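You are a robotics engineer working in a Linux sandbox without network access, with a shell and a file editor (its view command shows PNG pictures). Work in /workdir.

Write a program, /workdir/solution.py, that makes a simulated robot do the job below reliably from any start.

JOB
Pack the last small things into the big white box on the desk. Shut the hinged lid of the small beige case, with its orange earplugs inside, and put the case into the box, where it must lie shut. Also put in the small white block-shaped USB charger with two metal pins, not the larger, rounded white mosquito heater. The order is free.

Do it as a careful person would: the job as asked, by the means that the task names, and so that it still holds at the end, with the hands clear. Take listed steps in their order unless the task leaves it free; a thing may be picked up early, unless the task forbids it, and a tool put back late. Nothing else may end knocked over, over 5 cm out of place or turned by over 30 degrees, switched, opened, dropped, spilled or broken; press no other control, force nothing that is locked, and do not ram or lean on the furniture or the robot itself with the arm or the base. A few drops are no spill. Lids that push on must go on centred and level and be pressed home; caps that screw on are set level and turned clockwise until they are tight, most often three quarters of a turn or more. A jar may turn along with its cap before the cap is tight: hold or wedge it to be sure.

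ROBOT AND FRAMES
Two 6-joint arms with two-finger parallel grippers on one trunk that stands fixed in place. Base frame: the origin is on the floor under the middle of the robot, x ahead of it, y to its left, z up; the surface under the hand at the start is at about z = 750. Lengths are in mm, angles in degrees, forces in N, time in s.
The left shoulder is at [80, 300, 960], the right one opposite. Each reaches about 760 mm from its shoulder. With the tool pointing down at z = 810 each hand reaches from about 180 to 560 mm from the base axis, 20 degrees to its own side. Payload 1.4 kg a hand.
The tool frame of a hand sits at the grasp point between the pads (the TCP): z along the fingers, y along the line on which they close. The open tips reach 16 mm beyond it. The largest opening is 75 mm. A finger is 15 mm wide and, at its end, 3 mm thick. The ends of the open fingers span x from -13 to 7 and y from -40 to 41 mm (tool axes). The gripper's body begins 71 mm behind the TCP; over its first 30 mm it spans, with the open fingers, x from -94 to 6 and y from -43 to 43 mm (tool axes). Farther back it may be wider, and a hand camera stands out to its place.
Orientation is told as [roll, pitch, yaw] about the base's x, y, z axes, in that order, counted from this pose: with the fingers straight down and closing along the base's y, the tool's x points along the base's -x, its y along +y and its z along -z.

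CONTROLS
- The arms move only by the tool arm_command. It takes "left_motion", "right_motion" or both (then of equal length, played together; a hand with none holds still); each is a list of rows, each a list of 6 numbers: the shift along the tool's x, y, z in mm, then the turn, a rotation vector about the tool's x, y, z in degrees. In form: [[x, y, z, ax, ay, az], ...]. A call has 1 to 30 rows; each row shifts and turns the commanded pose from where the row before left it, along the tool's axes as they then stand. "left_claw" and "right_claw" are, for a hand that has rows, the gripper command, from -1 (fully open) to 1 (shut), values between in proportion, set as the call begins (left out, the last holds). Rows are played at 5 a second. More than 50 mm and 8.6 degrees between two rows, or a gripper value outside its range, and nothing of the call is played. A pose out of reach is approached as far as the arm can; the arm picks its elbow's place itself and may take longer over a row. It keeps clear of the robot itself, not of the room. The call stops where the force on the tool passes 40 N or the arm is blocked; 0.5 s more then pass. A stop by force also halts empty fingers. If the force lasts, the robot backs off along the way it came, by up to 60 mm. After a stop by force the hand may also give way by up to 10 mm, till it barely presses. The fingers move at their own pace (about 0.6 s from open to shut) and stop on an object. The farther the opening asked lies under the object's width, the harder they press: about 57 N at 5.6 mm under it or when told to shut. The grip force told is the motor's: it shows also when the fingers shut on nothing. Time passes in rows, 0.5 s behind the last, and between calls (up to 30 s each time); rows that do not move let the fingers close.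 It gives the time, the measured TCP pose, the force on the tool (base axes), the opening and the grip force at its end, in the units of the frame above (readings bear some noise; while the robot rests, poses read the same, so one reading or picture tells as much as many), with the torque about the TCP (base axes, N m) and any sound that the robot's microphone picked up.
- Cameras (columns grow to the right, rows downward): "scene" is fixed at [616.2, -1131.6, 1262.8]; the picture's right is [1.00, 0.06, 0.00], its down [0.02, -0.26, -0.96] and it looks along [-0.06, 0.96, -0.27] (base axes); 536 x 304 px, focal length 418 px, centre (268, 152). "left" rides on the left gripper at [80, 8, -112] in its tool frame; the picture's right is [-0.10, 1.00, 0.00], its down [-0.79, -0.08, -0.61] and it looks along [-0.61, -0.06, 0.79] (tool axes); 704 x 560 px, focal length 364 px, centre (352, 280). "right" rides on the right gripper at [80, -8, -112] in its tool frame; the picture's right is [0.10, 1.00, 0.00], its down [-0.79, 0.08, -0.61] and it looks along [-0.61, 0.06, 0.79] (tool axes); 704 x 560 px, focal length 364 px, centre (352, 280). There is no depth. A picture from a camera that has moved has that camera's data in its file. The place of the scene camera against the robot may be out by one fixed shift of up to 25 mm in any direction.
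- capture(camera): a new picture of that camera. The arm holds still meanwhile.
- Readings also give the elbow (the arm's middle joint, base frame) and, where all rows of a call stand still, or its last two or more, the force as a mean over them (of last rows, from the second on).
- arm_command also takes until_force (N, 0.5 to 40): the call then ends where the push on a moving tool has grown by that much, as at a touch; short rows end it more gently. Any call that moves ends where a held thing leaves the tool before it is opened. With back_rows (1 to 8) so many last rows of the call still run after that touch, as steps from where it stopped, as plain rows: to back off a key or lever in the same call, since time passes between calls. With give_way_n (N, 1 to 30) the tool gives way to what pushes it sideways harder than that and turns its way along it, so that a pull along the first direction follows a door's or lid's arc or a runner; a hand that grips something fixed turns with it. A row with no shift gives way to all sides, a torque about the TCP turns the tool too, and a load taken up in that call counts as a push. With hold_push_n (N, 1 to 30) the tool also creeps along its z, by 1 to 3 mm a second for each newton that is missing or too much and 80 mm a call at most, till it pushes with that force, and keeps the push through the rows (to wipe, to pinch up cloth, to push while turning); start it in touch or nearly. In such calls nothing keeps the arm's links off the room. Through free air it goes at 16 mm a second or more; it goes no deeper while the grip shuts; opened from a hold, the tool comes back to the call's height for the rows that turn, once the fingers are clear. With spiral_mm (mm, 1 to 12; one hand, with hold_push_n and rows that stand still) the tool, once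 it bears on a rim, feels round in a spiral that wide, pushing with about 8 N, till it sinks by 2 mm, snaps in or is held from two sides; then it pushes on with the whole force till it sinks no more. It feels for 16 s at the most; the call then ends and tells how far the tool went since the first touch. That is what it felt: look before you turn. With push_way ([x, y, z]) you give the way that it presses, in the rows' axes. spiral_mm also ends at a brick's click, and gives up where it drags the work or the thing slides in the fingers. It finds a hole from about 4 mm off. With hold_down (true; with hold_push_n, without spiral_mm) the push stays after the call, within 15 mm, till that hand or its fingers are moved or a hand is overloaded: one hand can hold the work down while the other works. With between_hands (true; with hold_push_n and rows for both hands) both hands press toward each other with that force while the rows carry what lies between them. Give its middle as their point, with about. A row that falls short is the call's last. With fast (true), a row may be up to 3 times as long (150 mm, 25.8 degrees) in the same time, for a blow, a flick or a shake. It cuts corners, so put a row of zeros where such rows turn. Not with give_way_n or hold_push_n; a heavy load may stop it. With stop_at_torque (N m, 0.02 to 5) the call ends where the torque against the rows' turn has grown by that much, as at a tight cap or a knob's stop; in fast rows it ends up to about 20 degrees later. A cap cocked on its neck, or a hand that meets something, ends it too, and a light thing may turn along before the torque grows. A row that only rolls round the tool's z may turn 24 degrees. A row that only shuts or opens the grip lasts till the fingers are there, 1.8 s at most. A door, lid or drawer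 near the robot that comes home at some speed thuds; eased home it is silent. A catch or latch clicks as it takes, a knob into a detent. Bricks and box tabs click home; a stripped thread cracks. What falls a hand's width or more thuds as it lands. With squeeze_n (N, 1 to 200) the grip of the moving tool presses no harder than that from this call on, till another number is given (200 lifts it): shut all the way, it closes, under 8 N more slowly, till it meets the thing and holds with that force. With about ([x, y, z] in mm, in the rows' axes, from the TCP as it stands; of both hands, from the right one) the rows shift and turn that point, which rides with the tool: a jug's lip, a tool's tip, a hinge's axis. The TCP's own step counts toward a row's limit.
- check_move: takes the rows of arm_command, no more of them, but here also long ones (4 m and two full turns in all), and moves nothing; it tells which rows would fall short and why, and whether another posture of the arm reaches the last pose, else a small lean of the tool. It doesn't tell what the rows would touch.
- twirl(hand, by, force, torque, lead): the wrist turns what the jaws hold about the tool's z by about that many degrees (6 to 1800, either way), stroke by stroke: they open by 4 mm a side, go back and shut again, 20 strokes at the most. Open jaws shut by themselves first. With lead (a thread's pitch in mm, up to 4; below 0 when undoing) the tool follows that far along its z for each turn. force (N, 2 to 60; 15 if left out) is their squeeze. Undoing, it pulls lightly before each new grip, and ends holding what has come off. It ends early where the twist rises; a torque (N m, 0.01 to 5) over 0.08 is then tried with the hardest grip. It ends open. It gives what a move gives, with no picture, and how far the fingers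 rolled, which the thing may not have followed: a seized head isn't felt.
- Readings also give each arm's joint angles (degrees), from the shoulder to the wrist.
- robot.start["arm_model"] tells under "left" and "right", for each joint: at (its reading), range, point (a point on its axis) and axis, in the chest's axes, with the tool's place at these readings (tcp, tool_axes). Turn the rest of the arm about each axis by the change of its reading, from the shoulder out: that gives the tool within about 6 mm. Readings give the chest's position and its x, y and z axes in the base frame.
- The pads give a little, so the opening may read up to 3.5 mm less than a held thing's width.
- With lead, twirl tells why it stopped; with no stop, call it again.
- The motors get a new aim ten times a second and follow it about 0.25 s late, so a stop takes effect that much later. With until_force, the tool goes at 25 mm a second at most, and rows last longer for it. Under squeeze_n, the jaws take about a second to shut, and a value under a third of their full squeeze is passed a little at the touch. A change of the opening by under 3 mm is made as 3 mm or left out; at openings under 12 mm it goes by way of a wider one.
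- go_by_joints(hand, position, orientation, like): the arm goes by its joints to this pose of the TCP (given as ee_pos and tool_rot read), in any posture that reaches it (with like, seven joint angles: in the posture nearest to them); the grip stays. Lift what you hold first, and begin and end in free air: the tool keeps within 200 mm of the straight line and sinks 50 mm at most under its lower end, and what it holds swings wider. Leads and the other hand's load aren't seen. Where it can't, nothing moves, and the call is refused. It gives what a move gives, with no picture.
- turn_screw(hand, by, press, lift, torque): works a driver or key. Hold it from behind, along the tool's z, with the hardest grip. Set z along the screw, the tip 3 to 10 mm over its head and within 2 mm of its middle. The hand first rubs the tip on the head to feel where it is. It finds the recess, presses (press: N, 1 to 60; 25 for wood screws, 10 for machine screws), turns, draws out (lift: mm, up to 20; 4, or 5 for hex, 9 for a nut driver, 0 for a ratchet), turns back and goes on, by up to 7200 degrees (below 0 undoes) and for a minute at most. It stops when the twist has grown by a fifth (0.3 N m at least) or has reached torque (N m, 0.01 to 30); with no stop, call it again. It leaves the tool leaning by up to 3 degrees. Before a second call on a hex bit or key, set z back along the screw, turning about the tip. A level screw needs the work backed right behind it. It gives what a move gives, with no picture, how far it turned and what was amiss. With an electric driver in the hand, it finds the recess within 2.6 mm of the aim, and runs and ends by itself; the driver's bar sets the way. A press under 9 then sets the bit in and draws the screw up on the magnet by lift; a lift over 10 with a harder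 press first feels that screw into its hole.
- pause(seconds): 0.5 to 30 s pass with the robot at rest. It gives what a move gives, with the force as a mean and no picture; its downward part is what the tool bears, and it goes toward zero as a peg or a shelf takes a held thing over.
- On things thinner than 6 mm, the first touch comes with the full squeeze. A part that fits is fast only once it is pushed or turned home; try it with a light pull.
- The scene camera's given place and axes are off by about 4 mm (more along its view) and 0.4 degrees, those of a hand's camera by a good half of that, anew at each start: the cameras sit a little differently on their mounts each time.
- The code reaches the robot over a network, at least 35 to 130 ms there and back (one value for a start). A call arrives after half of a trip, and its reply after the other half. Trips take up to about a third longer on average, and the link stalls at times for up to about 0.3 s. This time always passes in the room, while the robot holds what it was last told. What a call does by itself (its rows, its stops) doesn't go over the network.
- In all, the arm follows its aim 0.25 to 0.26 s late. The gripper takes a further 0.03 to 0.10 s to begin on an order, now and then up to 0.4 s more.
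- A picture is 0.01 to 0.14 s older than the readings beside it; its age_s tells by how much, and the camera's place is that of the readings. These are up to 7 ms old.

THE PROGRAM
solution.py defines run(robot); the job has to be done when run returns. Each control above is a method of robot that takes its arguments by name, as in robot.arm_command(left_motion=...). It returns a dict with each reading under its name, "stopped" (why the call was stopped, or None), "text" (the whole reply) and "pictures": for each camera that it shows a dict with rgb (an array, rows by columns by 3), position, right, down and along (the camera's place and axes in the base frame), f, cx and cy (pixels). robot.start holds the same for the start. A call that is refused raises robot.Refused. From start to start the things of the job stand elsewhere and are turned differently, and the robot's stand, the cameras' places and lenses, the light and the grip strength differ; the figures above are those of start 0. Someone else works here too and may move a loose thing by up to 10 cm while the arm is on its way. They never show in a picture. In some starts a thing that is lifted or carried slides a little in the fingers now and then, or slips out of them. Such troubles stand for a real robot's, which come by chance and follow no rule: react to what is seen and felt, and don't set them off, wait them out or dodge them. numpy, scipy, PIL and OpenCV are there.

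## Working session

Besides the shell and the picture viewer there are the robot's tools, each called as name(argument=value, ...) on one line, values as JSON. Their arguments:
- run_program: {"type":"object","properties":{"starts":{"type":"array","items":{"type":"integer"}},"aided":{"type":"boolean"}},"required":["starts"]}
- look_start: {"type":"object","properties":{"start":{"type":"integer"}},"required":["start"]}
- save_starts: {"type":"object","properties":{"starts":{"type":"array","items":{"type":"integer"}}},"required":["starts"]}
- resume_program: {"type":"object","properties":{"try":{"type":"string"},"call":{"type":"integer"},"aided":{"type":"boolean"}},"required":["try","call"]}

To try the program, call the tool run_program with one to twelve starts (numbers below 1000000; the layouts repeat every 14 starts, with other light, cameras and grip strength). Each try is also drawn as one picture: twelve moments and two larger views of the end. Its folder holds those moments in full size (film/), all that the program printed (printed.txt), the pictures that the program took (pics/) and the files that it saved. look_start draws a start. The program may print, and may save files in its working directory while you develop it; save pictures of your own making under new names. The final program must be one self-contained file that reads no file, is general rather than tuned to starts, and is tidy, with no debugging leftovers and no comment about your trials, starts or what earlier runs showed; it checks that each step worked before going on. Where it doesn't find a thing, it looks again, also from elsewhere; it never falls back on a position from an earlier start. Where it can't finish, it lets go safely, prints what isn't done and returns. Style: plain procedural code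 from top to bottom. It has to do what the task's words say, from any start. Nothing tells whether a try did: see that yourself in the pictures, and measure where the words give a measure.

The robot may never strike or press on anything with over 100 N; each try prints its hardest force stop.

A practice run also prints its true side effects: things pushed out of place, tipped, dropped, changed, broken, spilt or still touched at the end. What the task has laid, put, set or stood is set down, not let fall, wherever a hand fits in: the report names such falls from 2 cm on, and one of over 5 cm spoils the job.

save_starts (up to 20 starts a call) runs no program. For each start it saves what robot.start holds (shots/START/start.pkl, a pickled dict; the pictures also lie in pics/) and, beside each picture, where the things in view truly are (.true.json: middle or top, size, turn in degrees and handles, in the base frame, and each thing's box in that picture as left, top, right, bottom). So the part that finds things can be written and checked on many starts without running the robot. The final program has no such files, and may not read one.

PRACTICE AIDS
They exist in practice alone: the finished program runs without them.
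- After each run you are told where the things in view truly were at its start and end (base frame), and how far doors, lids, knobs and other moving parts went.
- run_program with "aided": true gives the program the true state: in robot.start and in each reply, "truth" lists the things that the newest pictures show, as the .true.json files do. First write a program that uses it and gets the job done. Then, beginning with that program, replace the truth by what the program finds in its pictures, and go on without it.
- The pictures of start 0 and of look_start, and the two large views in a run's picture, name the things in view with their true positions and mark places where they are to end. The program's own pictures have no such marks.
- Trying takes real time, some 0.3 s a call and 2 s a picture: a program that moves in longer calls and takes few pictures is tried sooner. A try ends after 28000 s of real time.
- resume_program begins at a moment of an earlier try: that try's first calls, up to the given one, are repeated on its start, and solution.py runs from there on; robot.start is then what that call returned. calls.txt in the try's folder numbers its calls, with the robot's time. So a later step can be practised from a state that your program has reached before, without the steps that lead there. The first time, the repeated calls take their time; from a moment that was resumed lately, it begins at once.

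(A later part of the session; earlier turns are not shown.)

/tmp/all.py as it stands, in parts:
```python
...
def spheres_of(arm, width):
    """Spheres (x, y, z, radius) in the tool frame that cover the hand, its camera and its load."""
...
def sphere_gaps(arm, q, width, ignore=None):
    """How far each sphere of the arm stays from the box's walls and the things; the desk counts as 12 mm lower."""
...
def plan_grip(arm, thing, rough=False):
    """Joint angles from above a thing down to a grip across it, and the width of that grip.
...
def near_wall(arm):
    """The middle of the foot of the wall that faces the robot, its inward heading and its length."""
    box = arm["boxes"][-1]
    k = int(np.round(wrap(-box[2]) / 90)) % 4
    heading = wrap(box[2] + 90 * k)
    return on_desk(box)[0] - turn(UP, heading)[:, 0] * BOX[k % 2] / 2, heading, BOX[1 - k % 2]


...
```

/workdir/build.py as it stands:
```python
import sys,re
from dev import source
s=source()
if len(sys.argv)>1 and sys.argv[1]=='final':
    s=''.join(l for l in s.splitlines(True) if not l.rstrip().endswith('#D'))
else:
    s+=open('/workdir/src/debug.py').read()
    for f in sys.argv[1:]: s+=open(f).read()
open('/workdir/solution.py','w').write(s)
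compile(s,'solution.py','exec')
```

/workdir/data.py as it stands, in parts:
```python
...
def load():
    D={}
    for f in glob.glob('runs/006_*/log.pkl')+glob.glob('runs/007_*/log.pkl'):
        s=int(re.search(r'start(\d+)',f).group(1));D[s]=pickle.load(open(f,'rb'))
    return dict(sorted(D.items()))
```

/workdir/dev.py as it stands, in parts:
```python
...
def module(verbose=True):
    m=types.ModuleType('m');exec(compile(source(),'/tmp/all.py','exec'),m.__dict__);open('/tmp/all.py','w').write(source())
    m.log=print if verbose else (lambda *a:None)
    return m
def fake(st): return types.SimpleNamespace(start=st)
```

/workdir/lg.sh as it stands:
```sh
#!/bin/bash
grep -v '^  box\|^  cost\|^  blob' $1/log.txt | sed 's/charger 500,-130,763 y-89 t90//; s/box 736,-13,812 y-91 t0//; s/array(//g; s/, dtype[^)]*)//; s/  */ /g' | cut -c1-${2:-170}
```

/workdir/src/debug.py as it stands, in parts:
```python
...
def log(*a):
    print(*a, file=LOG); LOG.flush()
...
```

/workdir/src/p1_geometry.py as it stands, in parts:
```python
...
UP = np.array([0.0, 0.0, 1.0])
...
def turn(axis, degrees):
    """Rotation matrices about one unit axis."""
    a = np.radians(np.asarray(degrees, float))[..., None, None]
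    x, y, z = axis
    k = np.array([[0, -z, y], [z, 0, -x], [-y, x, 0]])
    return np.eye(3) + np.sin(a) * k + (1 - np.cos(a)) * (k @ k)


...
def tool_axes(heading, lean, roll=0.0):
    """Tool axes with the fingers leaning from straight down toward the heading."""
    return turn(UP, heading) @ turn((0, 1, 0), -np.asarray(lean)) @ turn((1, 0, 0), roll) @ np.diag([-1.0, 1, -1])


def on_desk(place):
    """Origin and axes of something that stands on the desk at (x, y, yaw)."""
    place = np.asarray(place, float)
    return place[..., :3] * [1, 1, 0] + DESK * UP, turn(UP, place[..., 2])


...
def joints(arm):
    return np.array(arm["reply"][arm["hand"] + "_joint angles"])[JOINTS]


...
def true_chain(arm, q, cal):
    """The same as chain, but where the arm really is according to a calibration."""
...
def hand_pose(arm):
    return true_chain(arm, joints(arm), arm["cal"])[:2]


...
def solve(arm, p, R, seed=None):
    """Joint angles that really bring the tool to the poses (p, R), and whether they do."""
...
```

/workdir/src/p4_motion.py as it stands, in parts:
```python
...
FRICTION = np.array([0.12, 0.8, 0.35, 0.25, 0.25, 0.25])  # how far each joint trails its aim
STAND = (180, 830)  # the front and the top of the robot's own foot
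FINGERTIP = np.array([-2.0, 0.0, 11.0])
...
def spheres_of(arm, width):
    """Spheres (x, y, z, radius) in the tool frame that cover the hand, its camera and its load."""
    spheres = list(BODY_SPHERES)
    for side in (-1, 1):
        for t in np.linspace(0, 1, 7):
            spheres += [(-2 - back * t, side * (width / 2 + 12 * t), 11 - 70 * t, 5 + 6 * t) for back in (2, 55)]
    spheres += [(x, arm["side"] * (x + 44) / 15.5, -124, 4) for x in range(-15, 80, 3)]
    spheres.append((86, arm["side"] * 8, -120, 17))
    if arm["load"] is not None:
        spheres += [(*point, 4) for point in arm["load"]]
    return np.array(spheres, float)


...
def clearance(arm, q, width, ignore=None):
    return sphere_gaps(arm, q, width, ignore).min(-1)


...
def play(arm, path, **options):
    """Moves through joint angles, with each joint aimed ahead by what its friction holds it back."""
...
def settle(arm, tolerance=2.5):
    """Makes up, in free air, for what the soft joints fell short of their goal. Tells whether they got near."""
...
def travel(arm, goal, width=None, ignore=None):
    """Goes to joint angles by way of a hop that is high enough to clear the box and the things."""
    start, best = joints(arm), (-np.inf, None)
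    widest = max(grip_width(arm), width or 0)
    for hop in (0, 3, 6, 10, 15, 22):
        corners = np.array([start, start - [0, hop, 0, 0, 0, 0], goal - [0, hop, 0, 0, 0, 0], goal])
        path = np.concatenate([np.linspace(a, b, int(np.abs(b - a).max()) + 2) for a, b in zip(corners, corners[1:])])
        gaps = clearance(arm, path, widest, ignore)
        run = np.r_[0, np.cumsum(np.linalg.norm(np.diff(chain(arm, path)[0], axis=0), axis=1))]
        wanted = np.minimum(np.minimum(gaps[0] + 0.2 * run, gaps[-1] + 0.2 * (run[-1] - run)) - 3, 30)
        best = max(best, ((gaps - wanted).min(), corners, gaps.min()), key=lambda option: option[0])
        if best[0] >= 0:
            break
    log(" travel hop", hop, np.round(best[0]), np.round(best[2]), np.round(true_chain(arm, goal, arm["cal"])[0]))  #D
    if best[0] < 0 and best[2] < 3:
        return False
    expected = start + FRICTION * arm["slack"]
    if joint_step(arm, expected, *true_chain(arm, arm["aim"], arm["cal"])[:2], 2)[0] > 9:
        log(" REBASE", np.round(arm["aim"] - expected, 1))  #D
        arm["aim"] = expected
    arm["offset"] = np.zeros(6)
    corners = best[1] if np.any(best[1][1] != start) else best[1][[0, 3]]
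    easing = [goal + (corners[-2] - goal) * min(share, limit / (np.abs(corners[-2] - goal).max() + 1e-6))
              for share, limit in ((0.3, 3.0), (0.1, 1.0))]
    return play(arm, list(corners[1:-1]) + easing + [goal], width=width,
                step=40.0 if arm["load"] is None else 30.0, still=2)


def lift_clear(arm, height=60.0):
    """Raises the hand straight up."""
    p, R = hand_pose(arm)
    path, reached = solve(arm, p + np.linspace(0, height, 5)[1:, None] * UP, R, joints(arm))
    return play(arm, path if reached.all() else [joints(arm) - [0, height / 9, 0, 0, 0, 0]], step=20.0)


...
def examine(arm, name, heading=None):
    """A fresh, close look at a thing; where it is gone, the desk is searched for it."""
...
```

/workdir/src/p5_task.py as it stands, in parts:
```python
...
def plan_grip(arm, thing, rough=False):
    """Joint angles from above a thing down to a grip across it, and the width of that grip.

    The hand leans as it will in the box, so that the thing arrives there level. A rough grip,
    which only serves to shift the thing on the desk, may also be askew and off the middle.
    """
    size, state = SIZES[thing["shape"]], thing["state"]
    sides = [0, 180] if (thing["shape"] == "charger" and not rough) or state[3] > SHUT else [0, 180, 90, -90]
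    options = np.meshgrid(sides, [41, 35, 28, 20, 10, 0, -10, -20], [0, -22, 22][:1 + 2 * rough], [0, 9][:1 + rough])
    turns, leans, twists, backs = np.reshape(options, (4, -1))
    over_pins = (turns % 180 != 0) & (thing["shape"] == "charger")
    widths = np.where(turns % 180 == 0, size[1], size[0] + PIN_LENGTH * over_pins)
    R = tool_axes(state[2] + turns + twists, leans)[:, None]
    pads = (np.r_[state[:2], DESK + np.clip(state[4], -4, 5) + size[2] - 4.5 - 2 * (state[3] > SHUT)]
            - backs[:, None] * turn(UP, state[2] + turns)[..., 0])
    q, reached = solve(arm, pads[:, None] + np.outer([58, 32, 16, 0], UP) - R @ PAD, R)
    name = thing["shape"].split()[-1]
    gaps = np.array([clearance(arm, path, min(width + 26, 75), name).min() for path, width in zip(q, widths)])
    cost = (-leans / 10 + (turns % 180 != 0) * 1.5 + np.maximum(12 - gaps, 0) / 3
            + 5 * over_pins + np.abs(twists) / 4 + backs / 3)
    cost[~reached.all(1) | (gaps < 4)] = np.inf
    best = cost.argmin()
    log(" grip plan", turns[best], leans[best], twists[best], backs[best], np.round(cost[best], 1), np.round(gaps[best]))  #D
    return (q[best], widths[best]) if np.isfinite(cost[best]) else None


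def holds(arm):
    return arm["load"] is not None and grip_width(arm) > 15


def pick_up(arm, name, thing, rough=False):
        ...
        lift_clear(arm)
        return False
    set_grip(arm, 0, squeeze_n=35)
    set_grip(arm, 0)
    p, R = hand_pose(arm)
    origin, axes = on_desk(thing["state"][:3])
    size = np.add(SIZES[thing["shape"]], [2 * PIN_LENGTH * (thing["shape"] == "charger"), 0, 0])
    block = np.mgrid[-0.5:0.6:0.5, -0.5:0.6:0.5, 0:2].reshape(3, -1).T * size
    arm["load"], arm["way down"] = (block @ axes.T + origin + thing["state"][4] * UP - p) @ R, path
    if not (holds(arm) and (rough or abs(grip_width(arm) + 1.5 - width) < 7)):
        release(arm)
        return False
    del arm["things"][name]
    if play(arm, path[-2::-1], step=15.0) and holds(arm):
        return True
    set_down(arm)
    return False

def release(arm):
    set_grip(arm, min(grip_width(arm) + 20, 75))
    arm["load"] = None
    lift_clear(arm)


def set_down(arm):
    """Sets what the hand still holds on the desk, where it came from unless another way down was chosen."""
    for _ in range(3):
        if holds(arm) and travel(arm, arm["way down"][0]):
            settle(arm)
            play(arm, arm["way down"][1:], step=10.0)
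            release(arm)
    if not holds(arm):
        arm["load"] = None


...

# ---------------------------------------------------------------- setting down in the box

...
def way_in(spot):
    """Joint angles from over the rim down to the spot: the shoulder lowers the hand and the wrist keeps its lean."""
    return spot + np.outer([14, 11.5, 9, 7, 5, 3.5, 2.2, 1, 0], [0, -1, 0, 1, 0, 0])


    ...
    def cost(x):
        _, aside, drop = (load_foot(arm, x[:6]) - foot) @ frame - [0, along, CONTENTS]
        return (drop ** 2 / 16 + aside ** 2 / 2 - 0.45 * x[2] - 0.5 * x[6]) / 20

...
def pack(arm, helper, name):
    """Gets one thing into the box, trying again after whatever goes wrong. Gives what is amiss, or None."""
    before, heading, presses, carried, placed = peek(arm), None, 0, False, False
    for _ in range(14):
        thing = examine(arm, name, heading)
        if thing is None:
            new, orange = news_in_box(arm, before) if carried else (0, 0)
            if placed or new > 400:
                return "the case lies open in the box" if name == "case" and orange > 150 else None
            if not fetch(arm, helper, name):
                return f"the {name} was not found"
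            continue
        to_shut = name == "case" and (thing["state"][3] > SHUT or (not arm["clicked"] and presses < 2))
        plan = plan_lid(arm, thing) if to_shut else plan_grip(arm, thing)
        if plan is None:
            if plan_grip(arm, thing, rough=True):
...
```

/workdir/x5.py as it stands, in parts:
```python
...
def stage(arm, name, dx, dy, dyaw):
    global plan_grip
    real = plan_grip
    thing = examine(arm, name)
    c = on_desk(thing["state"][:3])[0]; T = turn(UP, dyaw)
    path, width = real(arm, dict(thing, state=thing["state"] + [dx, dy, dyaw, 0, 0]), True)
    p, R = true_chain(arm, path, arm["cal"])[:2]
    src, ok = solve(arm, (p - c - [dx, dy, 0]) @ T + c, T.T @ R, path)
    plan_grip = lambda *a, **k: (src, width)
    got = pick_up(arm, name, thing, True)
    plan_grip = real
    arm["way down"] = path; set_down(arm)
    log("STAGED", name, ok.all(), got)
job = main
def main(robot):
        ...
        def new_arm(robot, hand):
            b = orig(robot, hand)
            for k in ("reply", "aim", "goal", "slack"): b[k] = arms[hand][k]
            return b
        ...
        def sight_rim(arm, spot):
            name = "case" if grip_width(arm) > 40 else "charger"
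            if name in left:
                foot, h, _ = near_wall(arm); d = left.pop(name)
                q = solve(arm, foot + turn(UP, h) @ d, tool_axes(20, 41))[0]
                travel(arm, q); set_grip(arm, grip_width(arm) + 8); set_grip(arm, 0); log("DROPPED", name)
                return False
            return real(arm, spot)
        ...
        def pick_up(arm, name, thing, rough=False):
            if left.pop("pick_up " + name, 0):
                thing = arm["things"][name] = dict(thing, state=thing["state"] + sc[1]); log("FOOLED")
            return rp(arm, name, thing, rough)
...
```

View /workdir/runs/025_start6/film.png

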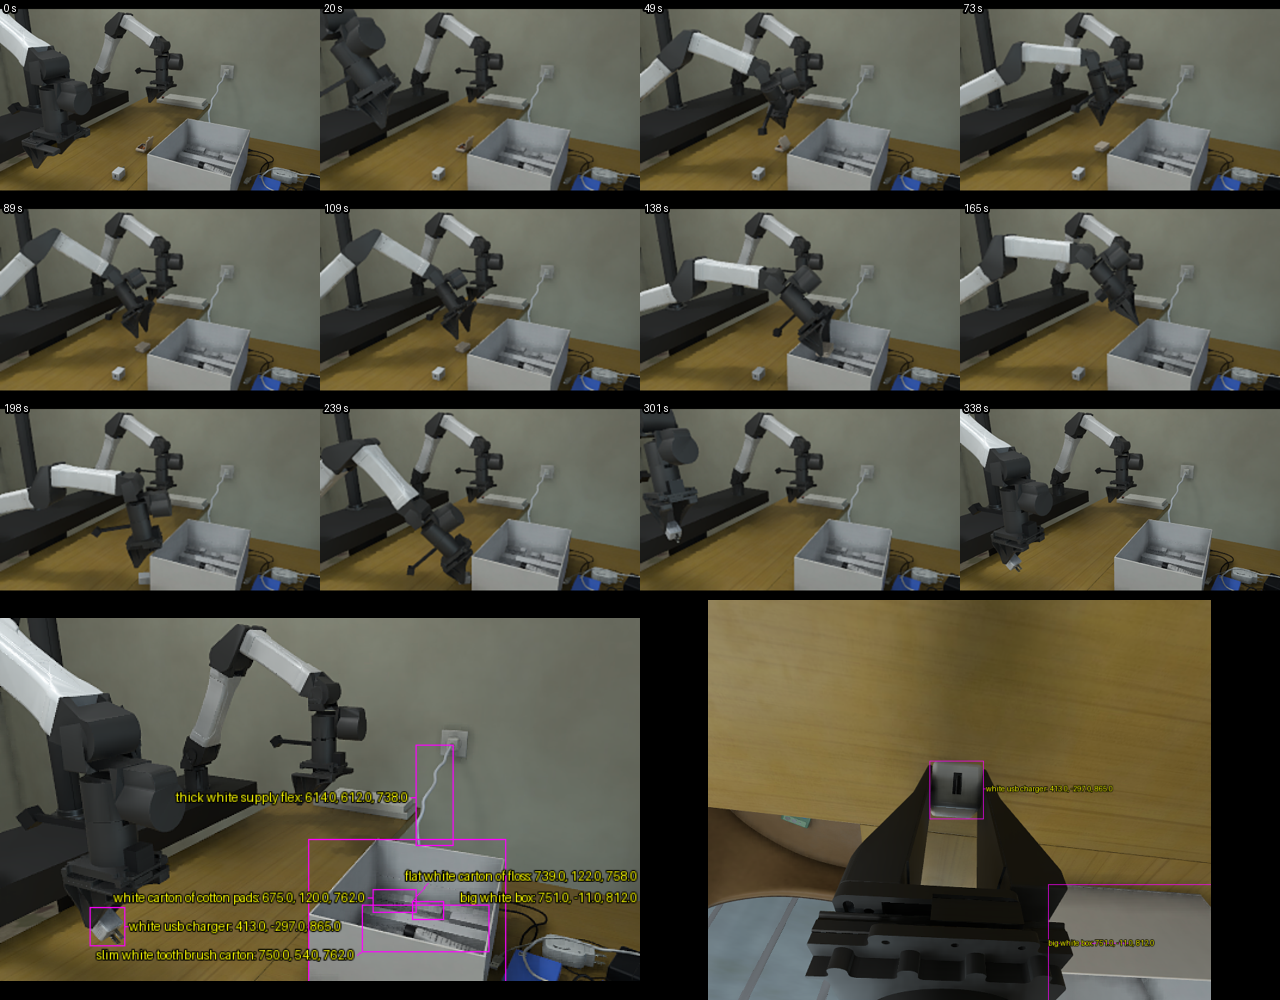

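```bash
cd /workdir && ./lg.sh runs/025_start6 200 | grep -v "settle\|follow" | sed 's/lid -0 case [-0-9,]* y-[0-9]* t18//' | awk '/@11[5-9]|@12[0-9]/{on=1} /@16[0-2]/{on=0} on' | grep -v "travel hop 0 [0-9][0-9]"
```

```text
 @115 LOOK True {'charger': ('char', [ 577.8, -120.7, 32.3, 0. , 0.1]), 1.0)}
 grip plan 0 41 0 0 -4.0 12.0
 grip plan 0 41 0 0 -4.0 12.0
 travel hop 22 -12.0 13.0 [ 573. -124. 834.]
 >116 t227 [ 600.2 -110.6 937.4] F [8. 4. 1.] w 53.9 0.1  box 743,-15,812 y-89 t0 charger 592,-118,763 y-134 t90 
 >117 t229 [ 573.2 -123.5 834.1] F [ 1. -0. 1.] w 53.9 0.0  box 743,-15,812 y-89 t0 charger 592,-118,763 y-134 t90 
 @118 LOOK True {'charger': ('char', [ 577.4, -123.7, 32.3, 0. , 0.4]), 0.91)}
 still there [-0.4 -3. 0. 0. 0.3] 0.91
 grip plan 0 41 0 0 -4.1 12.0
 travel hop 0 0.0 16.0 [ 572. -127. 808.]
 >119 t232 [ 572.8 -126. 808.9] F [-1. 0. 3.] w 53.9 0.2  box 743,-15,812 y-89 t0 charger 592,-118,763 y-134 t90 
 >120 t233 [ 577.9 -125.3 784.3] F [-3. -1. 4.] w 53.9 0.1  box 745,-14,812 y-89 t0 charger 592,-118,763 y-134 t90 
 >121 t234 [ 578.5 -125.1 782.2] F [-0. -0. 4.] w 53.9 0.1  box 745,-14,812 y-89 t0 charger 592,-118,763 y-134 t90 
 >122 t236 [ 573.9 -127.2 776.6] F [-6. -2. 6.] w 53.6 0.1  box 746,-13,812 y-89 t0 charger 592,-118,763 y-134 t90 
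 >123 t238 [ 567.1 -129.7 766.4] F [-3. -0. 3.] w 27.8 36.2  box 746,-13,812 y-89 t0 charger 592,-116,763 y-115 t90 
 >124 t239 [ 566.9 -129.5 766.5] F [-3. -1. 2.] w 27.8 35.3  box 746,-13,812 y-89 t0 charger 592,-116,763 y-114 t90 
 >125 t241 [ 564.3 -129.6 816.1] F [-1. -0. -3.] w 27.8 35.6  box 746,-13,812 y-89 t0 charger 590,-116,811 y5 t89 
 spot [ 719. -122. 785.] [ 20. 80. 28. 24. 111. 14. 0.] -0.0
 travel hop 22 -21.0 -4.0 [ 583. -127. 967.]
 spot [ 719. -122. 785.] [ 20. 80. 28. 24. 111. 14. 0.] -0.0
 travel hop 22 -21.0 -4.0 [ 583. -127. 967.]
 spot [ 719. -122. 785.] [ 20. 80. 28. 24. 111. 14. 0.] -0.0
 travel hop 22 -21.0 -4.0 [ 583. -127. 967.]
 spot [ 719. -122. 785.] [ 20. 80. 28. 24. 111. 14. 0.] -0.0
 travel hop 22 -21.0 -4.0 [ 583. -127. 967.]
 spot [ 719. -122. 785.] [ 20. 80. 28. 24. 111. 14. 0.] -0.0
 travel hop 22 -21.0 -4.0 [ 583. -127. 967.]
 travel hop 0 3.0 -2.0 [ 572. -127. 834.]
 >126 t244 [ 572.1 -126.6 828.9] F [ 2. 0. -3.] w 27.8 35.7  box 746,-13,812 y-89 t0 charger 598,-114,824 y-128 t90 
 >127 t246 [ 575. -126. 838.5] F [ 4. 1. -2.] w 27.8 35.6  box 746,-13,812 y-89 t0 charger 601,-114,835 y-155 t92 
 >128 t247 [ 572.2 -126.8 834.9] F [ 5. 1. -2.] w 27.8 35.6  box 746,-13,812 y-89 t0 charger 598,-114,831 y-154 t91 
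 >129 t249 [ 570.7 -127.6 776.4] F [-1. 0. 2.] w 27.8 35.4  box 746,-13,812 y-89 t0 charger 596,-115,774 y-153 t91 
 >130 t251 [ 570.7 -127.6 776.4] F [-1. 0. 2.] w 47.6 0.0  box 746,-13,812 y-89 t0 charger 600,-114,763 y-131 t90 
 >131 t253 [ 572.5 -126.6 840.1] F [ 0. -1. -2.] w 47.6 0.0  box 746,-13,812 y-89 t0 charger 600,-114,763 y-131 t90 
 travel hop 0 3.0 21.0 [ 380. -100. 980.]
 >132 t256 [ 381.2 -100.2 979.5] F [ 1. 0. -2.] w 0.0 0.1  box 746,-13,812 y-89 t0 charger 600,-114,763 y-131 t90 
 @133 LOOK True {}
 >134 t258 [383.2 51.5 968. ] F [2. 1. 1.] w 0.0 0.0  box 746,-13,812 y-89 t0 charger 600,-114,763 y-131 t90 
 @135 LOOK True {}
 >136 t261 [440.9 22.6 968.9] F [-3. -2. -2.] w 0.0 0.0  box 746,-13,812 y-89 t0 charger 600,-114,763 y-131 t90 
 @137 LOOK True {}
 >138 t265 [ 380.6 -328.3 980.7] F [ 4. -0. 2.] w 0.0 0.1  box 746,-13,812 y-89 t0 charger 600,-114,763 y-131 t90 
 @139 LOOK True {}
 >140 t267 [ 302.4 -151. 961.5] F [ 3. -0. 2.] w 0.0 0.0  box 746,-13,812 y-89 t0 charger 600,-114,763 y-131 t90 
 @141 LOOK False {}
 >142 t270 [ 450.4 -118.4 996.4] F [-3. -3. -1.] w 0.0 0.0  box 746,-13,812 y-89 t0 charger 600,-114,763 y-131 t90 
 @143 LOOK True {'charger': ('char', [ 584.4, -117.7, 36.1, 0. , 0. ]), 0.92)}
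 >144 t272 [ 562.1 -121. 860.6] F [-7. -2. -2.] w 0.0 0.2  box 746,-13,812 y-89 t0 charger 600,-114,763 y-131 t90 
 @145 LOOK True {'charger': ('char', [ 584.2, -119.8, 34.6, -0. , 0.1]), 0.91)}
 grip plan 0 41 0 0 -2.5 7.0
 grip plan 0 41 0 0 -2.5 7.0
 travel hop 0 3.0 12.0 [ 579. -123. 834.]
 >146 t275 [ 579.7 -120.6 833.9] F [ 4. 2. -0.] w 54.2 0.1  box 746,-13,812 y-89 t0 charger 600,-114,763 y-131 t90 
 @147 LOOK True {}
 still there [ 0. -0.1 -0.1 0. 1.2] 0.86
 grip plan 0 41 0 0 -2.6 8.0
 travel hop 0 1.0 9.0 [ 579. -123. 809.]
 >148 t277 [ 579.7 -121.1 808.3] F [-0. 1. 2.] w 54.2 0.0  box 746,-13,812 y-89 t0 charger 600,-114,763 y-131 t90 
 >149 t279 [ 587.9 -119.2 789.5] F [-5. -1. 4.] w 54.2 0.1  box 750,-12,812 y-88 t0 charger 600,-114,763 y-131 t90 
 >150 t280 [ 582.4 -122.1 779.5] F [-2. -1. 4.] w 54.2 0.0  box 751,-11,812 y-88 t0 charger 600,-114,763 y-131 t90 
 >151 t281 [ 579.1 -123.6 776.7] F [-4. 0. 4.] w 54.2 0.1  box 751,-11,812 y-88 t0 charger 600,-114,763 y-131 t90 
 >152 t284 [ 571.2 -126.6 765.3] F [-2. -1. 3.] w 27.8 35.5  box 751,-11,812 y-88 t0 charger 599,-111,763 y-49 t90 
 >153 t285 [ 571.2 -126.6 765.3] F [-2. 1. 3.] w 27.8 35.3  box 751,-11,812 y-88 t0 charger 599,-111,763 y-50 t90 
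 >154 t287 [ 569.1 -127.3 815.9] F [-0. -0. -3.] w 27.8 34.9  box 751,-11,812 y-88 t0 charger 597,-112,811 y6 t89 
 spot [ 722. -123. 787.] [ 20. 80. 28. 24. 110. 14. 0.] -0.0
 travel hop 22 -14.0 -4.0 [ 584. -127. 967.]
 spot [ 722. -123. 787.] [ 20. 80. 28. 24. 110. 14. 0.] -0.0
 travel hop 22 -14.0 -4.0 [ 584. -127. 967.]
 spot [ 722. -123. 787.] [ 20. 80. 28. 24. 110. 14. 0.] -0.0
 travel hop 22 -14.0 -4.0 [ 584. -127. 967.]
 spot [ 722. -123. 787.] [ 20. 80. 28. 24. 110. 14. 0.] -0.0
 travel hop 22 -14.0 -4.0 [ 584. -127. 967.]
 spot [ 722. -123. 787.] [ 20. 80. 28. 24. 110. 14. 0.] -0.0
 travel hop 22 -14.0 -4.0 [ 584. -127. 967.]
 travel hop 22 -1.0 -4.0 [ 579. -123. 835.]
 travel hop 22 -1.0 -4.0 [ 579. -123. 835.]
 travel hop 22 -1.0 -4.0 [ 579. -123. 835.]
 travel hop 0 3.0 1.0 [ 380. -100. 980.]
 >155 t292 [381.8 -99. 979.4] F [ 2. 0. -1.] w 27.8 35.5  box 751,-11,812 y-88 t0 charger 409,-93,966 y16 t61 
 @156 LOOK False {}
 >157 t295 [382.2 51.7 968.2] F [-4. -4. -1.] w 27.8 35.4  box 751,-11,812 y-88 t0 charger 409,64,959 y32 t70 
 @158 LOOK True {}
 >159 t297 [441.9 22.3 966.5] F [1. 3. 2.] w 27.8 36.0  box 751,-11,812 y-88 t0 charger 458,45,958 y67 t75 
```

```bash
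cd /workdir && cat dev.py; cat > t31.py <<'E'
import pickle,numpy as np
st,D=pickle.load(open('runs/025_start6/dump.pkl','rb'))
np.set_printoptions(precision=1,suppress=True,linewidth=200)
for i,x in enumerate(D):
    if x[0]=='look' and (i>85): print(i+1,np.array(x[3]),x[2][24:])
E
python3 t31.py | head -40; grep -n "cost" runs/025_start6/log.txt | sed -n 18,40p | cut -c1-80
```

```text
"""offline loader of the parts"""
import glob,types,pickle,re,numpy as np
np.set_printoptions(precision=1,suppress=True,linewidth=200)
def source(): return ''.join(open(f).read() for f in sorted(glob.glob('/workdir/src/p*.py')))
def module(verbose=True):
    m=types.ModuleType('m');exec(compile(source(),'/tmp/all.py','exec'),m.__dict__);open('/tmp/all.py','w').write(source())
    m.log=print if verbose else (lambda *a:None)
    return m
def fake(st): return types.SimpleNamespace(start=st)
89 [[727.4 -15.3  -1.5]] [ 8.8  0.3 -1.5]
91 [[727.5 -15.3  -1.5]] [ 9.3  0.3 -1.5]
93 [[727.4 -15.2  -1.5]] [ 8.3  0.2 -1.5]
95 [[727.6 -15.2  -1.5]] [10.1  0.3 -1.5]
107 [[727.7 -15.   -1.4]] [ 9.8  0.3 -1.5]
109 [[728.2 -14.3  -1.4]] [ 6.8  0.1 -1.3]
111 [[728.2 -14.3  -1.4]
 [735.4 -17.9   0.2]] [ 6.9  0.1 -1.3]
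113 [[728.  -14.3  -1.4]
 [735.3 -17.3   0.3]] [ 7.2  0.1 -1.3]
115 [[728.  -13.8  -1.3]
 [734.7 -13.5   0.5]] [ 4.9  0.  -1.2]
118 [[728.  -13.7  -1.3]
 [734.7 -13.9   0.5]] [ 4.3  0.  -1.2]
133 [[727.8 -13.8  -1.3]
 [734.6 -13.7   0.5]] [ 4.2  0.  -1.2]
135 [[728.1 -13.7  -1.3]
 [735.  -13.5   0.6]] [ 3.5 -0.  -1.1]
137 [[727.8 -13.7  -1.3]
 [735.2 -13.8   0.5]] [ 1.9 -0.1 -1.1]
139 [[727.8 -13.8  -1.3]
 [735.3 -13.9   0.6]] [ 1.2 -0.1 -1. ]
141 [[727.8 -13.8  -1.3]
 [735.3 -13.9   0.6]] [ 1.2 -0.1 -1. ]
143 [[727.6 -13.9  -1.3]
 [735.3 -13.9   0.7]] [ 0.7 -0.1 -1. ]
145 [[727.6 -14.1  -1.3]
 [735.5 -14.3   0.7]] [ 1.5 -0.1 -1.1]
147 [[727.5 -14.2  -1.4]
 [735.7 -14.5   0.8]] [ 2.6 -0.  -1.1]
156 [[727.5 -14.2  -1.4]
 [735.7 -14.5   0.8]] [ 2.6 -0.  -1.1]
158 [[728.  -13.8  -1.4]
 [736.4 -14.    0.8]] [ 1.3 -0.1 -1. ]
160 [[727.8 -13.9  -1.4]
 [736.6 -14.1   0.8]] [ 0.2 -0.1 -1. ]
162 [[727.9 -13.9  -1.3]
 [736.9 -14.1   0.9]] [-0.2 -0.1 -0.9]
164 [[727.9 -13.9  -1.3]
 [736.9 -14.1   0.9]] [-0.2 -0.1 -0.9]
179:  cost 52.6 -> 72.5 [728.2 -15.1  -1.5] 1 17
185:  cost 72.5 -> 75.5 [727.3 -15.4  -1.7] 1 18
230:  cost 75.5 -> 80.8 [727.4 -15.3  -1.5] 1 19
236:  cost 80.8 -> 84.1 [727.5 -15.3  -1.5] 1 20
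241:  cost 84.1 -> 85.1 [727.4 -15.2  -1.5] 1 21
249:  cost 85.1 -> 85.8 [727.6 -15.2  -1.5] 1 22
274:  cost 85.8 -> 102.2 [727.7 -15.   -1.4] 1 23
279:  cost 102.2 -> 120.0 [728.2 -14.3  -1.4] 1 24
284:  cost 120.0 -> 146.6 [727.7 -14.4  -1.4] 1 25
285:  cost 120.0 -> 120.4 [735.4 -17.9   0.2] 2 25
290:  cost 120.4 -> 121.1 [735.3 -17.3   0.3] 2 26
296:  cost 121.1 -> 134.8 [734.7 -13.5   0.5] 2 27
305:  cost 134.8 -> 138.2 [734.7 -13.9   0.5] 2 28
345:  cost 138.2 -> 140.7 [734.6 -13.7   0.5] 2 29
350:  cost 140.7 -> 142.1 [735.  -13.5   0.6] 2 30
355:  cost 142.1 -> 151.0 [735.2 -13.8   0.5] 2 31
360:  cost 151.0 -> 156.2 [735.3 -13.9   0.6] 2 32
369:  cost 156.2 -> 158.3 [735.3 -13.9   0.7] 2 33
375:  cost 158.3 -> 165.3 [735.5 -14.3   0.7] 2 34
383:  cost 165.3 -> 170.2 [735.7 -14.5   0.8] 2 35
419:  cost 170.2 -> 180.3 [736.4 -14.    0.8] 2 36
424:  cost 180.3 -> 199.2 [736.6 -14.1   0.8] 2 37
429:  cost 199.2 -> 218.4 [736.9 -14.1   0.9] 2 38
```

```bash
cd /workdir && ls runs/025_start6/film; python3 -c "
import cv2,glob,numpy as np
f=sorted(glob.glob('runs/025_start6/film/*scene*png')) or sorted(glob.glob('runs/025_start6/film/*png'))
print(len(f),cv2.imread(f[0]).shape)
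ims=[cv2.resize(cv2.imread(f[k])[60:280,130:400],None,fx=2.4,fy=2.4,interpolation=cv2.INTER_CUBIC) for k in (8,9)]
m=np.concatenate(ims,1);cv2.imwrite('m.png',np.uint8(255*(m/255.)**0.6))"
```

```text
00_0s.png
01_20s.png
02_49s.png
03_73s.png
04_89s.png
05_109s.png
06_138s.png
07_165s.png
08_198s.png
09_239s.png
10_301s.png
11_338s.png
12 (400, 640, 3)
```

View /workdir/m.png

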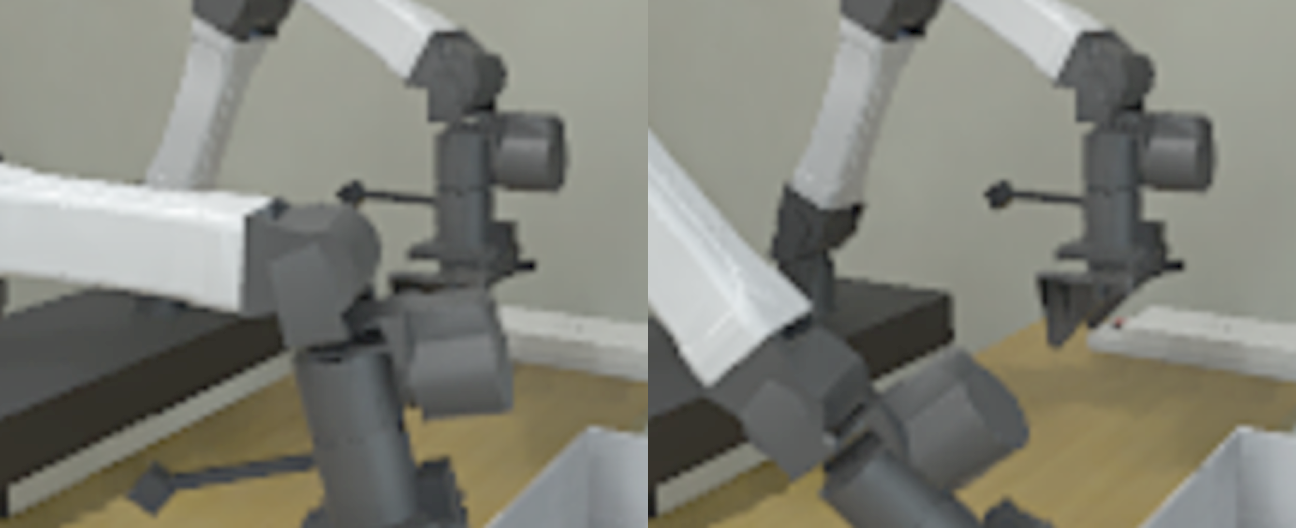

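```bash
cd /workdir && cat > t31.py <<'E'
import pickle,numpy as np
from dev import *
m=module()
st,D=pickle.load(open('runs/025_start6/dump.pkl','rb'))
arm=m.new_arm(fake(st),'right')
for i,x in enumerate(D):
    if x[0]=='look': arm['cal']=x[2];arm['boxes']=x[3]
    elif i+1 in (102,103,104,105,119,120,121,122,148,149,150,151):
        arm['reply']=x[3]
        t=[t for t in x[3]['truth'] if 'big white' in t['name']][0]
        arm['boxes']=[np.array([t['centre'][0]-8.3,t['centre'][1]-0.5,t['yaw']+90-0.5])]
        p,R=m.hand_pose(arm)
        foot,h,L=m.near_wall(arm);F=m.turn(m.UP,h)
        rim=foot+np.linspace([0,-L/2,125],[0,L/2,125],3000)@F.T
        loc=(rim-p)@R
        w=x[3]['right_grip_width']
        g=m.sphere_gaps(arm,m.joints(arm),w);S=m.spheres_of(arm,w)
        print(i+1,w,'gap %.1f'%g.min(),S[g[:len(S)].argmin()],'rim in tool:',[loc[np.abs(loc[:,1]-y).argmin()].round().tolist() for y in (-60,-45,0,45,60)])
E
python3 t31.py
```

```text
102 27.5 gap 5.8 [-57.  -25.8 -59.   11. ] rim in tool: [[-60.0, -46.0, -47.0], [-60.0, -45.0, -47.0], [-76.0, 0.0, -42.0], [-93.0, 45.0, -38.0], [-98.0, 60.0, -36.0]]
103 27.5 gap 5.6 [-57.  -25.8 -59.   11. ] rim in tool: [[-60.0, -46.0, -47.0], [-60.0, -45.0, -47.0], [-77.0, 0.0, -43.0], [-93.0, 45.0, -38.0], [-99.0, 60.0, -37.0]]
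104 35.4 gap 5.0 [-57.  -29.7 -59.   11. ] rim in tool: [[-58.0, -49.0, -47.0], [-60.0, -45.0, -46.0], [-76.0, -0.0, -42.0], [-93.0, 45.0, -38.0], [-98.0, 60.0, -37.0]]
105 0.0 gap 10.3 [-57. -12. -59.  11.] rim in tool: [[-63.0, -49.0, -50.0], [-65.0, -45.0, -50.0], [-80.0, 0.0, -46.0], [-95.0, 45.0, -42.0], [-100.0, 60.0, -41.0]]
119 53.9 gap 15.0 [-47.8 -37.  -47.3  10. ] rim in tool: [[-59.0, -60.0, -37.0], [-66.0, -45.0, -31.0], [-87.0, -0.0, -12.0], [-108.0, 45.0, 6.0], [-115.0, 60.0, 12.0]]
120 53.9 gap 12.2 [-57. -39. -59.  11.] rim in tool: [[-73.0, -60.0, -55.0], [-80.0, -45.0, -49.0], [-101.0, 0.0, -31.0], [-123.0, 45.0, -12.0], [-130.0, 60.0, -6.0]]
121 53.9 gap 12.3 [-57. -39. -59.  11.] rim in tool: [[-74.0, -60.0, -57.0], [-81.0, -45.0, -51.0], [-102.0, 0.0, -32.0], [-124.0, 45.0, -13.0], [-131.0, 60.0, -7.0]]
122 53.6 gap 14.9 [-90. -39. -70.   4.] rim in tool: [[-82.0, -60.0, -58.0], [-89.0, -45.0, -52.0], [-110.0, -0.0, -34.0], [-132.0, 45.0, -15.0], [-139.0, 60.0, -9.0]]
148 54.2 gap 9.6 [-47.8 -37.1 -47.3  10. ] rim in tool: [[-54.0, -60.0, -42.0], [-62.0, -45.0, -35.0], [-85.0, 0.0, -15.0], [-108.0, 45.0, 5.0], [-116.0, 60.0, 12.0]]
149 54.2 gap 9.3 [-57.  -39.1 -59.   11. ] rim in tool: [[-67.0, -60.0, -54.0], [-74.0, -45.0, -47.0], [-96.0, 0.0, -28.0], [-118.0, 45.0, -8.0], [-126.0, 60.0, -2.0]]
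150 54.2 gap 14.7 [-57.  -39.1 -59.   11. ] rim in tool: [[-78.0, -60.0, -57.0], [-86.0, -45.0, -51.0], [-108.0, -0.0, -31.0], [-130.0, 45.0, -11.0], [-138.0, 60.0, -5.0]]
151 54.2 gap 14.8 [-90. -39. -70.   4.] rim in tool: [[-82.0, -60.0, -59.0], [-90.0, -45.0, -52.0], [-112.0, -0.0, -33.0], [-134.0, 45.0, -13.0], [-142.0, 60.0, -7.0]]
```

```bash
cd /workdir && mkdir -p old/src_v3 && cp src/*.py old/src_v3/ && python3 - <<'E'
def sub(f,a,b):
    s=open(f).read(); assert s.count(a)==1,(f,a,s.count(a)); open(f,'w').write(s.replace(a,b))
f='src/p4_motion.py'
sub(f,'''            spheres += [(-2 - back * t, side * (width / 2 + 12 * t), 11 - 70 * t, 5 + 6 * t) for back in (2, 55)]
''','''            spheres += [(-2 - back * t, side * (width / 2 + flare * t), 11 - 70 * t, 5 + 6 * t)
                        for back, flare in ((2, 12), (68, 20))]
''')
sub(f,'''STAND = (180, 830)''','''# Changes of the joints that raise the hand for a hop: by the shoulder alone, or drawing the hand back too.
HOPS = np.r_[np.outer([0, 3, 6, 10, 15, 22], [0, -1, 0, 0, 0, 0]), np.outer([10, 20, 30, 40], [0, -1, 0.9, 0, 0, 0])]
STAND = (180, 830)''')
sub(f,'''    for hop in (0, 3, 6, 10, 15, 22):
        corners = np.array([start, start - [0, hop, 0, 0, 0, 0], goal - [0, hop, 0, 0, 0, 0], goal])
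''','''    for hop in HOPS:
        corners = np.array([start, *np.clip([start + hop, goal + hop], *arm["range"].T), goal])
''')
sub(f,'''    corners = best[1] if np.any(best[1][1] != start) else best[1][[0, 3]]
''','''    corners = best[1] if hop.any() else best[1][[0, 3]]
''')
sub(f,'log(" travel hop", hop,','log(" travel hop", hop[1:3],')
f='src/p5_task.py'
sub(f,'''    cost = (-leans / 10 + (turns % 180 != 0) * 1.5 + np.maximum(12 - gaps, 0) / 3
            + 5 * over_pins + np.abs(twists) / 4 + backs / 3)
    cost[~reached.all(1) | (gaps < 4)] = np.inf
''','''    cost = (-leans / 10 + (turns % 180 != 0) * 1.5 + np.maximum(16 - gaps, 0) / 1.5
            + 5 * over_pins + np.abs(twists) / 4 + backs / 3)
    cost[~reached.all(1) | (gaps < (4 if rough else 11))] = np.inf
''')
sub(f,'''    arm["load"], arm["way down"] = (block @ axes.T + origin + thing["state"][4] * UP - p) @ R, path
''','''    arm["load"], arm["taken"] = (block @ axes.T + origin + thing["state"][4] * UP - p) @ R, (name, thing, path)
''')
s=open(f).read()
a=s.index('def set_down(arm):'); b=s.index('# ---------------------------------------------------------------- setting down in the box')
s=s[:a]+'''def free_place(arm, thing, path, least):
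    """The way down to the nearest roomy place on the desk, at least so far from where a thing lay, and the shift."""
    foot, heading, _ = near_wall(arm)
    p, R = true_chain(arm, path, arm["cal"])[:2]
    places = foot + np.mgrid[-170:-109:30, -150:61:30, :1].reshape(3, -1).T @ turn(UP, heading).T
    shifts = np.r_[np.zeros((1, 3)), places - on_desk(thing["state"][:3])[0]]
    paths, reached = solve(arm, p + shifts[:, None], R, path)
    room, distance = clearance(arm, paths[:, :3], 75).min(1), np.linalg.norm(shifts, axis=1)
    best = (distance + 300 * (distance < least) + 30 * np.maximum(20 - room, 0) + 1e5 * ~reached.all(1)).argmin()
    log(" place", np.round(shifts[best]), np.round(room[best]))  #D
    return paths[best], shifts[best]


def set_down(arm, least=0):
    """Sets what the hand still holds back on the desk, at least so far from where it lay."""
    for _ in range(4):
        if not holds(arm):
            arm["load"] = None
            return
        name, thing, path = arm["taken"]
        path, shift = free_place(arm, thing, path, least)
        if travel(arm, path[0]):
            settle(arm)
            play(arm, path[1:], step=10.0)
            release(arm)
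            arm["things"][name] = dict(thing, state=thing["state"] + np.r_[shift[:2], 0, 0, 0])
        else:
            lift_clear(arm, 30)


def shift_to_middle(arm, name, thing):
    """Moves a thing that lies awkwardly toward the open desk before the box."""
    if pick_up(arm, name, thing, rough=True):
        set_down(arm, 40)


'''+s[b:]
open(f,'w').write(s)
sub(f,'''    for _ in range(14):
        thing = examine(arm, name, heading)
''','''    for _ in range(14):
        if holds(arm) or holds(helper):
            break
        thing = examine(arm, name, heading)
''')
f='x5.py'
sub(f,'''    arm["way down"] = path; set_down(arm)
''','''    global free_place
    rf = free_place; free_place = lambda *a: (path, np.array([dx, dy, 0])); set_down(arm); free_place = rf
''')
sub(f,'''q = solve(arm, foot + turn(UP, h) @ d, tool_axes(20, 41))[0]''','''q = way_in(spot)[0] if d is None else solve(arm, foot + turn(UP, h) @ d, tool_axes(20, 41))[0]''')
E
cat t29.py | head -50; grep -n "hop.any" -B12 -A8 src/p4_motion.py
```

```text
from dev import *
import sys
from multiprocessing import Pool
m=module(False)
st,D=pickle.load(open('runs/021_start27/dump.pkl','rb'))
L=[d for d in D if d[0]=='look'][7]
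def f(a):
    name,x,y,dy=a
    arm=m.new_arm(fake(st),'right');arm['cal'],arm['boxes']=L[2],L[3];dx=L[3][-1][0]-736
    T=lambda sh,yaw,lid:{'shape':sh,'state':np.array([x+dx,y,yaw+dy,lid,0.])}
    if name=='case':
        k=sum(b*(p is None) for b,p in ((1,m.plan_lid(arm,T('case',0,100))),(2,m.plan_lid(arm,T('case',0,50))),(4,m.plan_grip(arm,T('case',0,0)))))
    else: k=4*(m.plan_grip(arm,T('charger',90,0)) is None)
    return '.' if k==0 else str(k)
with Pool(8) as P:
  for name,cx,cy in (('case',480,50),('charger',500,-138)):
    xs=np.arange(cx+100,cx-101,-20);ys=np.arange(cy+100,cy-101,-40);dys=(0,40,-40,90)
    r=np.array(P.map(f,[(name,x,y,d) for x in xs for d in dys for y in ys])).reshape(len(xs),len(dys),-1)
    print(name,ys)
    for x,row in zip(xs,r): print(x,'  '.join(''.join(c) for c in row))
164-        wanted = np.minimum(np.minimum(gaps[0] + 0.2 * run, gaps[-1] + 0.2 * (run[-1] - run)) - 3, 30)
165-        best = max(best, ((gaps - wanted).min(), corners, gaps.min()), key=lambda option: option[0])
166-        if best[0] >= 0:
167-            break
168-    log(" travel hop", hop[1:3], np.round(best[0]), np.round(best[2]), np.round(true_chain(arm, goal, arm["cal"])[0]))  #D
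169-    if best[0] < 0 and best[2] < 3:
170-        return False
171-    expected = start + FRICTION * arm["slack"]
172-    if joint_step(arm, expected, *true_chain(arm, arm["aim"], arm["cal"])[:2], 2)[0] > 9:
173-        log(" REBASE", np.round(arm["aim"] - expected, 1))  #D
174-        arm["aim"] = expected
175-    arm["offset"] = np.zeros(6)
176:    corners = best[1] if hop.any() else best[1][[0, 3]]
177-    easing = [goal + (corners[-2] - goal) * min(share, limit / (np.abs(corners[-2] - goal).max() + 1e-6))
178-              for share, limit in ((0.3, 3.0), (0.1, 1.0))]
179-    return play(arm, list(corners[1:-1]) + easing + [goal], width=width,
180-                step=40.0 if arm["load"] is None else 30.0, still=2)
181-
182-
183-def lift_clear(arm, height=60.0):
184-    """Raises the hand straight up."""
```

```bash
cd /workdir && python3 - <<'E'
def sub(f,a,b):
    s=open(f).read(); assert s.count(a)==1,(f,a,s.count(a)); open(f,'w').write(s.replace(a,b))
f='src/p4_motion.py'
sub(f,'''        best = max(best, ((gaps - wanted).min(), corners, gaps.min()), key=lambda option: option[0])
        if best[0] >= 0:
            break
    log(" travel hop", hop[1:3], np.round(best[0]), np.round(best[2]), np.round(true_chain(arm, goal, arm["cal"])[0]))  #D
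    if best[0] < 0 and best[2] < 3:
        return False
''','''        options.append(((gaps - wanted).min(), gaps.min(), corners if hop.any() else corners[[0, 3]]))
        if options[-1][0] >= 0:
            break
    spare, gap, corners = max(options, key=lambda option: option[0])
    log(" travel hop", hop[1:3], np.round(spare), np.round(gap), np.round(true_chain(arm, goal, arm["cal"])[0]))  #D
    if spare < 0 and gap < 3:
        return False
''')
sub(f,'''    corners = best[1] if hop.any() else best[1][[0, 3]]
''','')
sub(f,'''    start, best = joints(arm), (-np.inf, None)
''','''    start, options = joints(arm), []
''')
s=open('t29.py').read()
s=s.replace("(4,m.plan_grip(arm,T('case',0,0)))))","(4,m.plan_grip(arm,T('case',0,0)))))\n        if k and (m.plan_grip(arm,T('case',0,100),True) is None): return 'X'")
s=s.replace("else: k=4*(m.plan_grip(arm,T('charger',90,0)) is None)","else:\n        k=4*(m.plan_grip(arm,T('charger',90,0)) is None)\n        if k and m.plan_grip(arm,T('charger',90,0),True) is None: return 'X'")
open('t29.py','w').write(s)
E
OMP_NUM_THREADS=1 OPENBLAS_NUM_THREADS=1 timeout 560 python3 t29.py
```

```text
case [150 110  70  30 -10 -50]
580 XX7111  XX7555  XXXX55  XXX...
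560 XX5111  X75555  XXXX55  XXX...
540 X5111.  X3111.  X.....  X5....
520 X51...  31111.  X.....  X5....
500 51....  1111..  ......  5.....
480 5.....  1111..  ......  5.....
460 ......  111...  ......  1.....
440 ......  11....  ......  ......
420 ......  11....  ......  ......
400 ......  1.....  ......  ......
380 ......  1.....  ......  ......
charger [ -38  -78 -118 -158 -198 -238]
600 444444  XXX44.  XXX4..  44444.
580 444444  444...  444...  ......
560 444...  44....  444...  ......
540 ......  4.....  ......  ......
520 ......  4.....  ......  ......
500 ......  ......  ......  ......
480 ......  ......  ......  ......
460 ......  ......  ......  ......
440 ......  ......  ......  ......
420 ......  ......  ......  ......
400 ......  ......  ......  ......
```

```bash
cd /workdir && cat > x6.py <<'E'
SCEN = {1: ("left", ("case", 60, 80, 40)), 4: ("right", ("charger", 85, 5, 40)),
        6: ("drop", {"case": None, "charger": None}), 8: ("drop", {"case": (-95, 0, 90), "charger": (-85, -100, 80)}),
        9: ("left", ("case", 10, 98, -40)), 10: ("right", ("case", 70, -20, -40), ("charger", 80, 0, -40)), 11: ("right", ("case", 0, -100, 90), ("charger", -50, -80, 90))}
E
python3 build.py x5.py x6.py
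```

```text
(no output)
```

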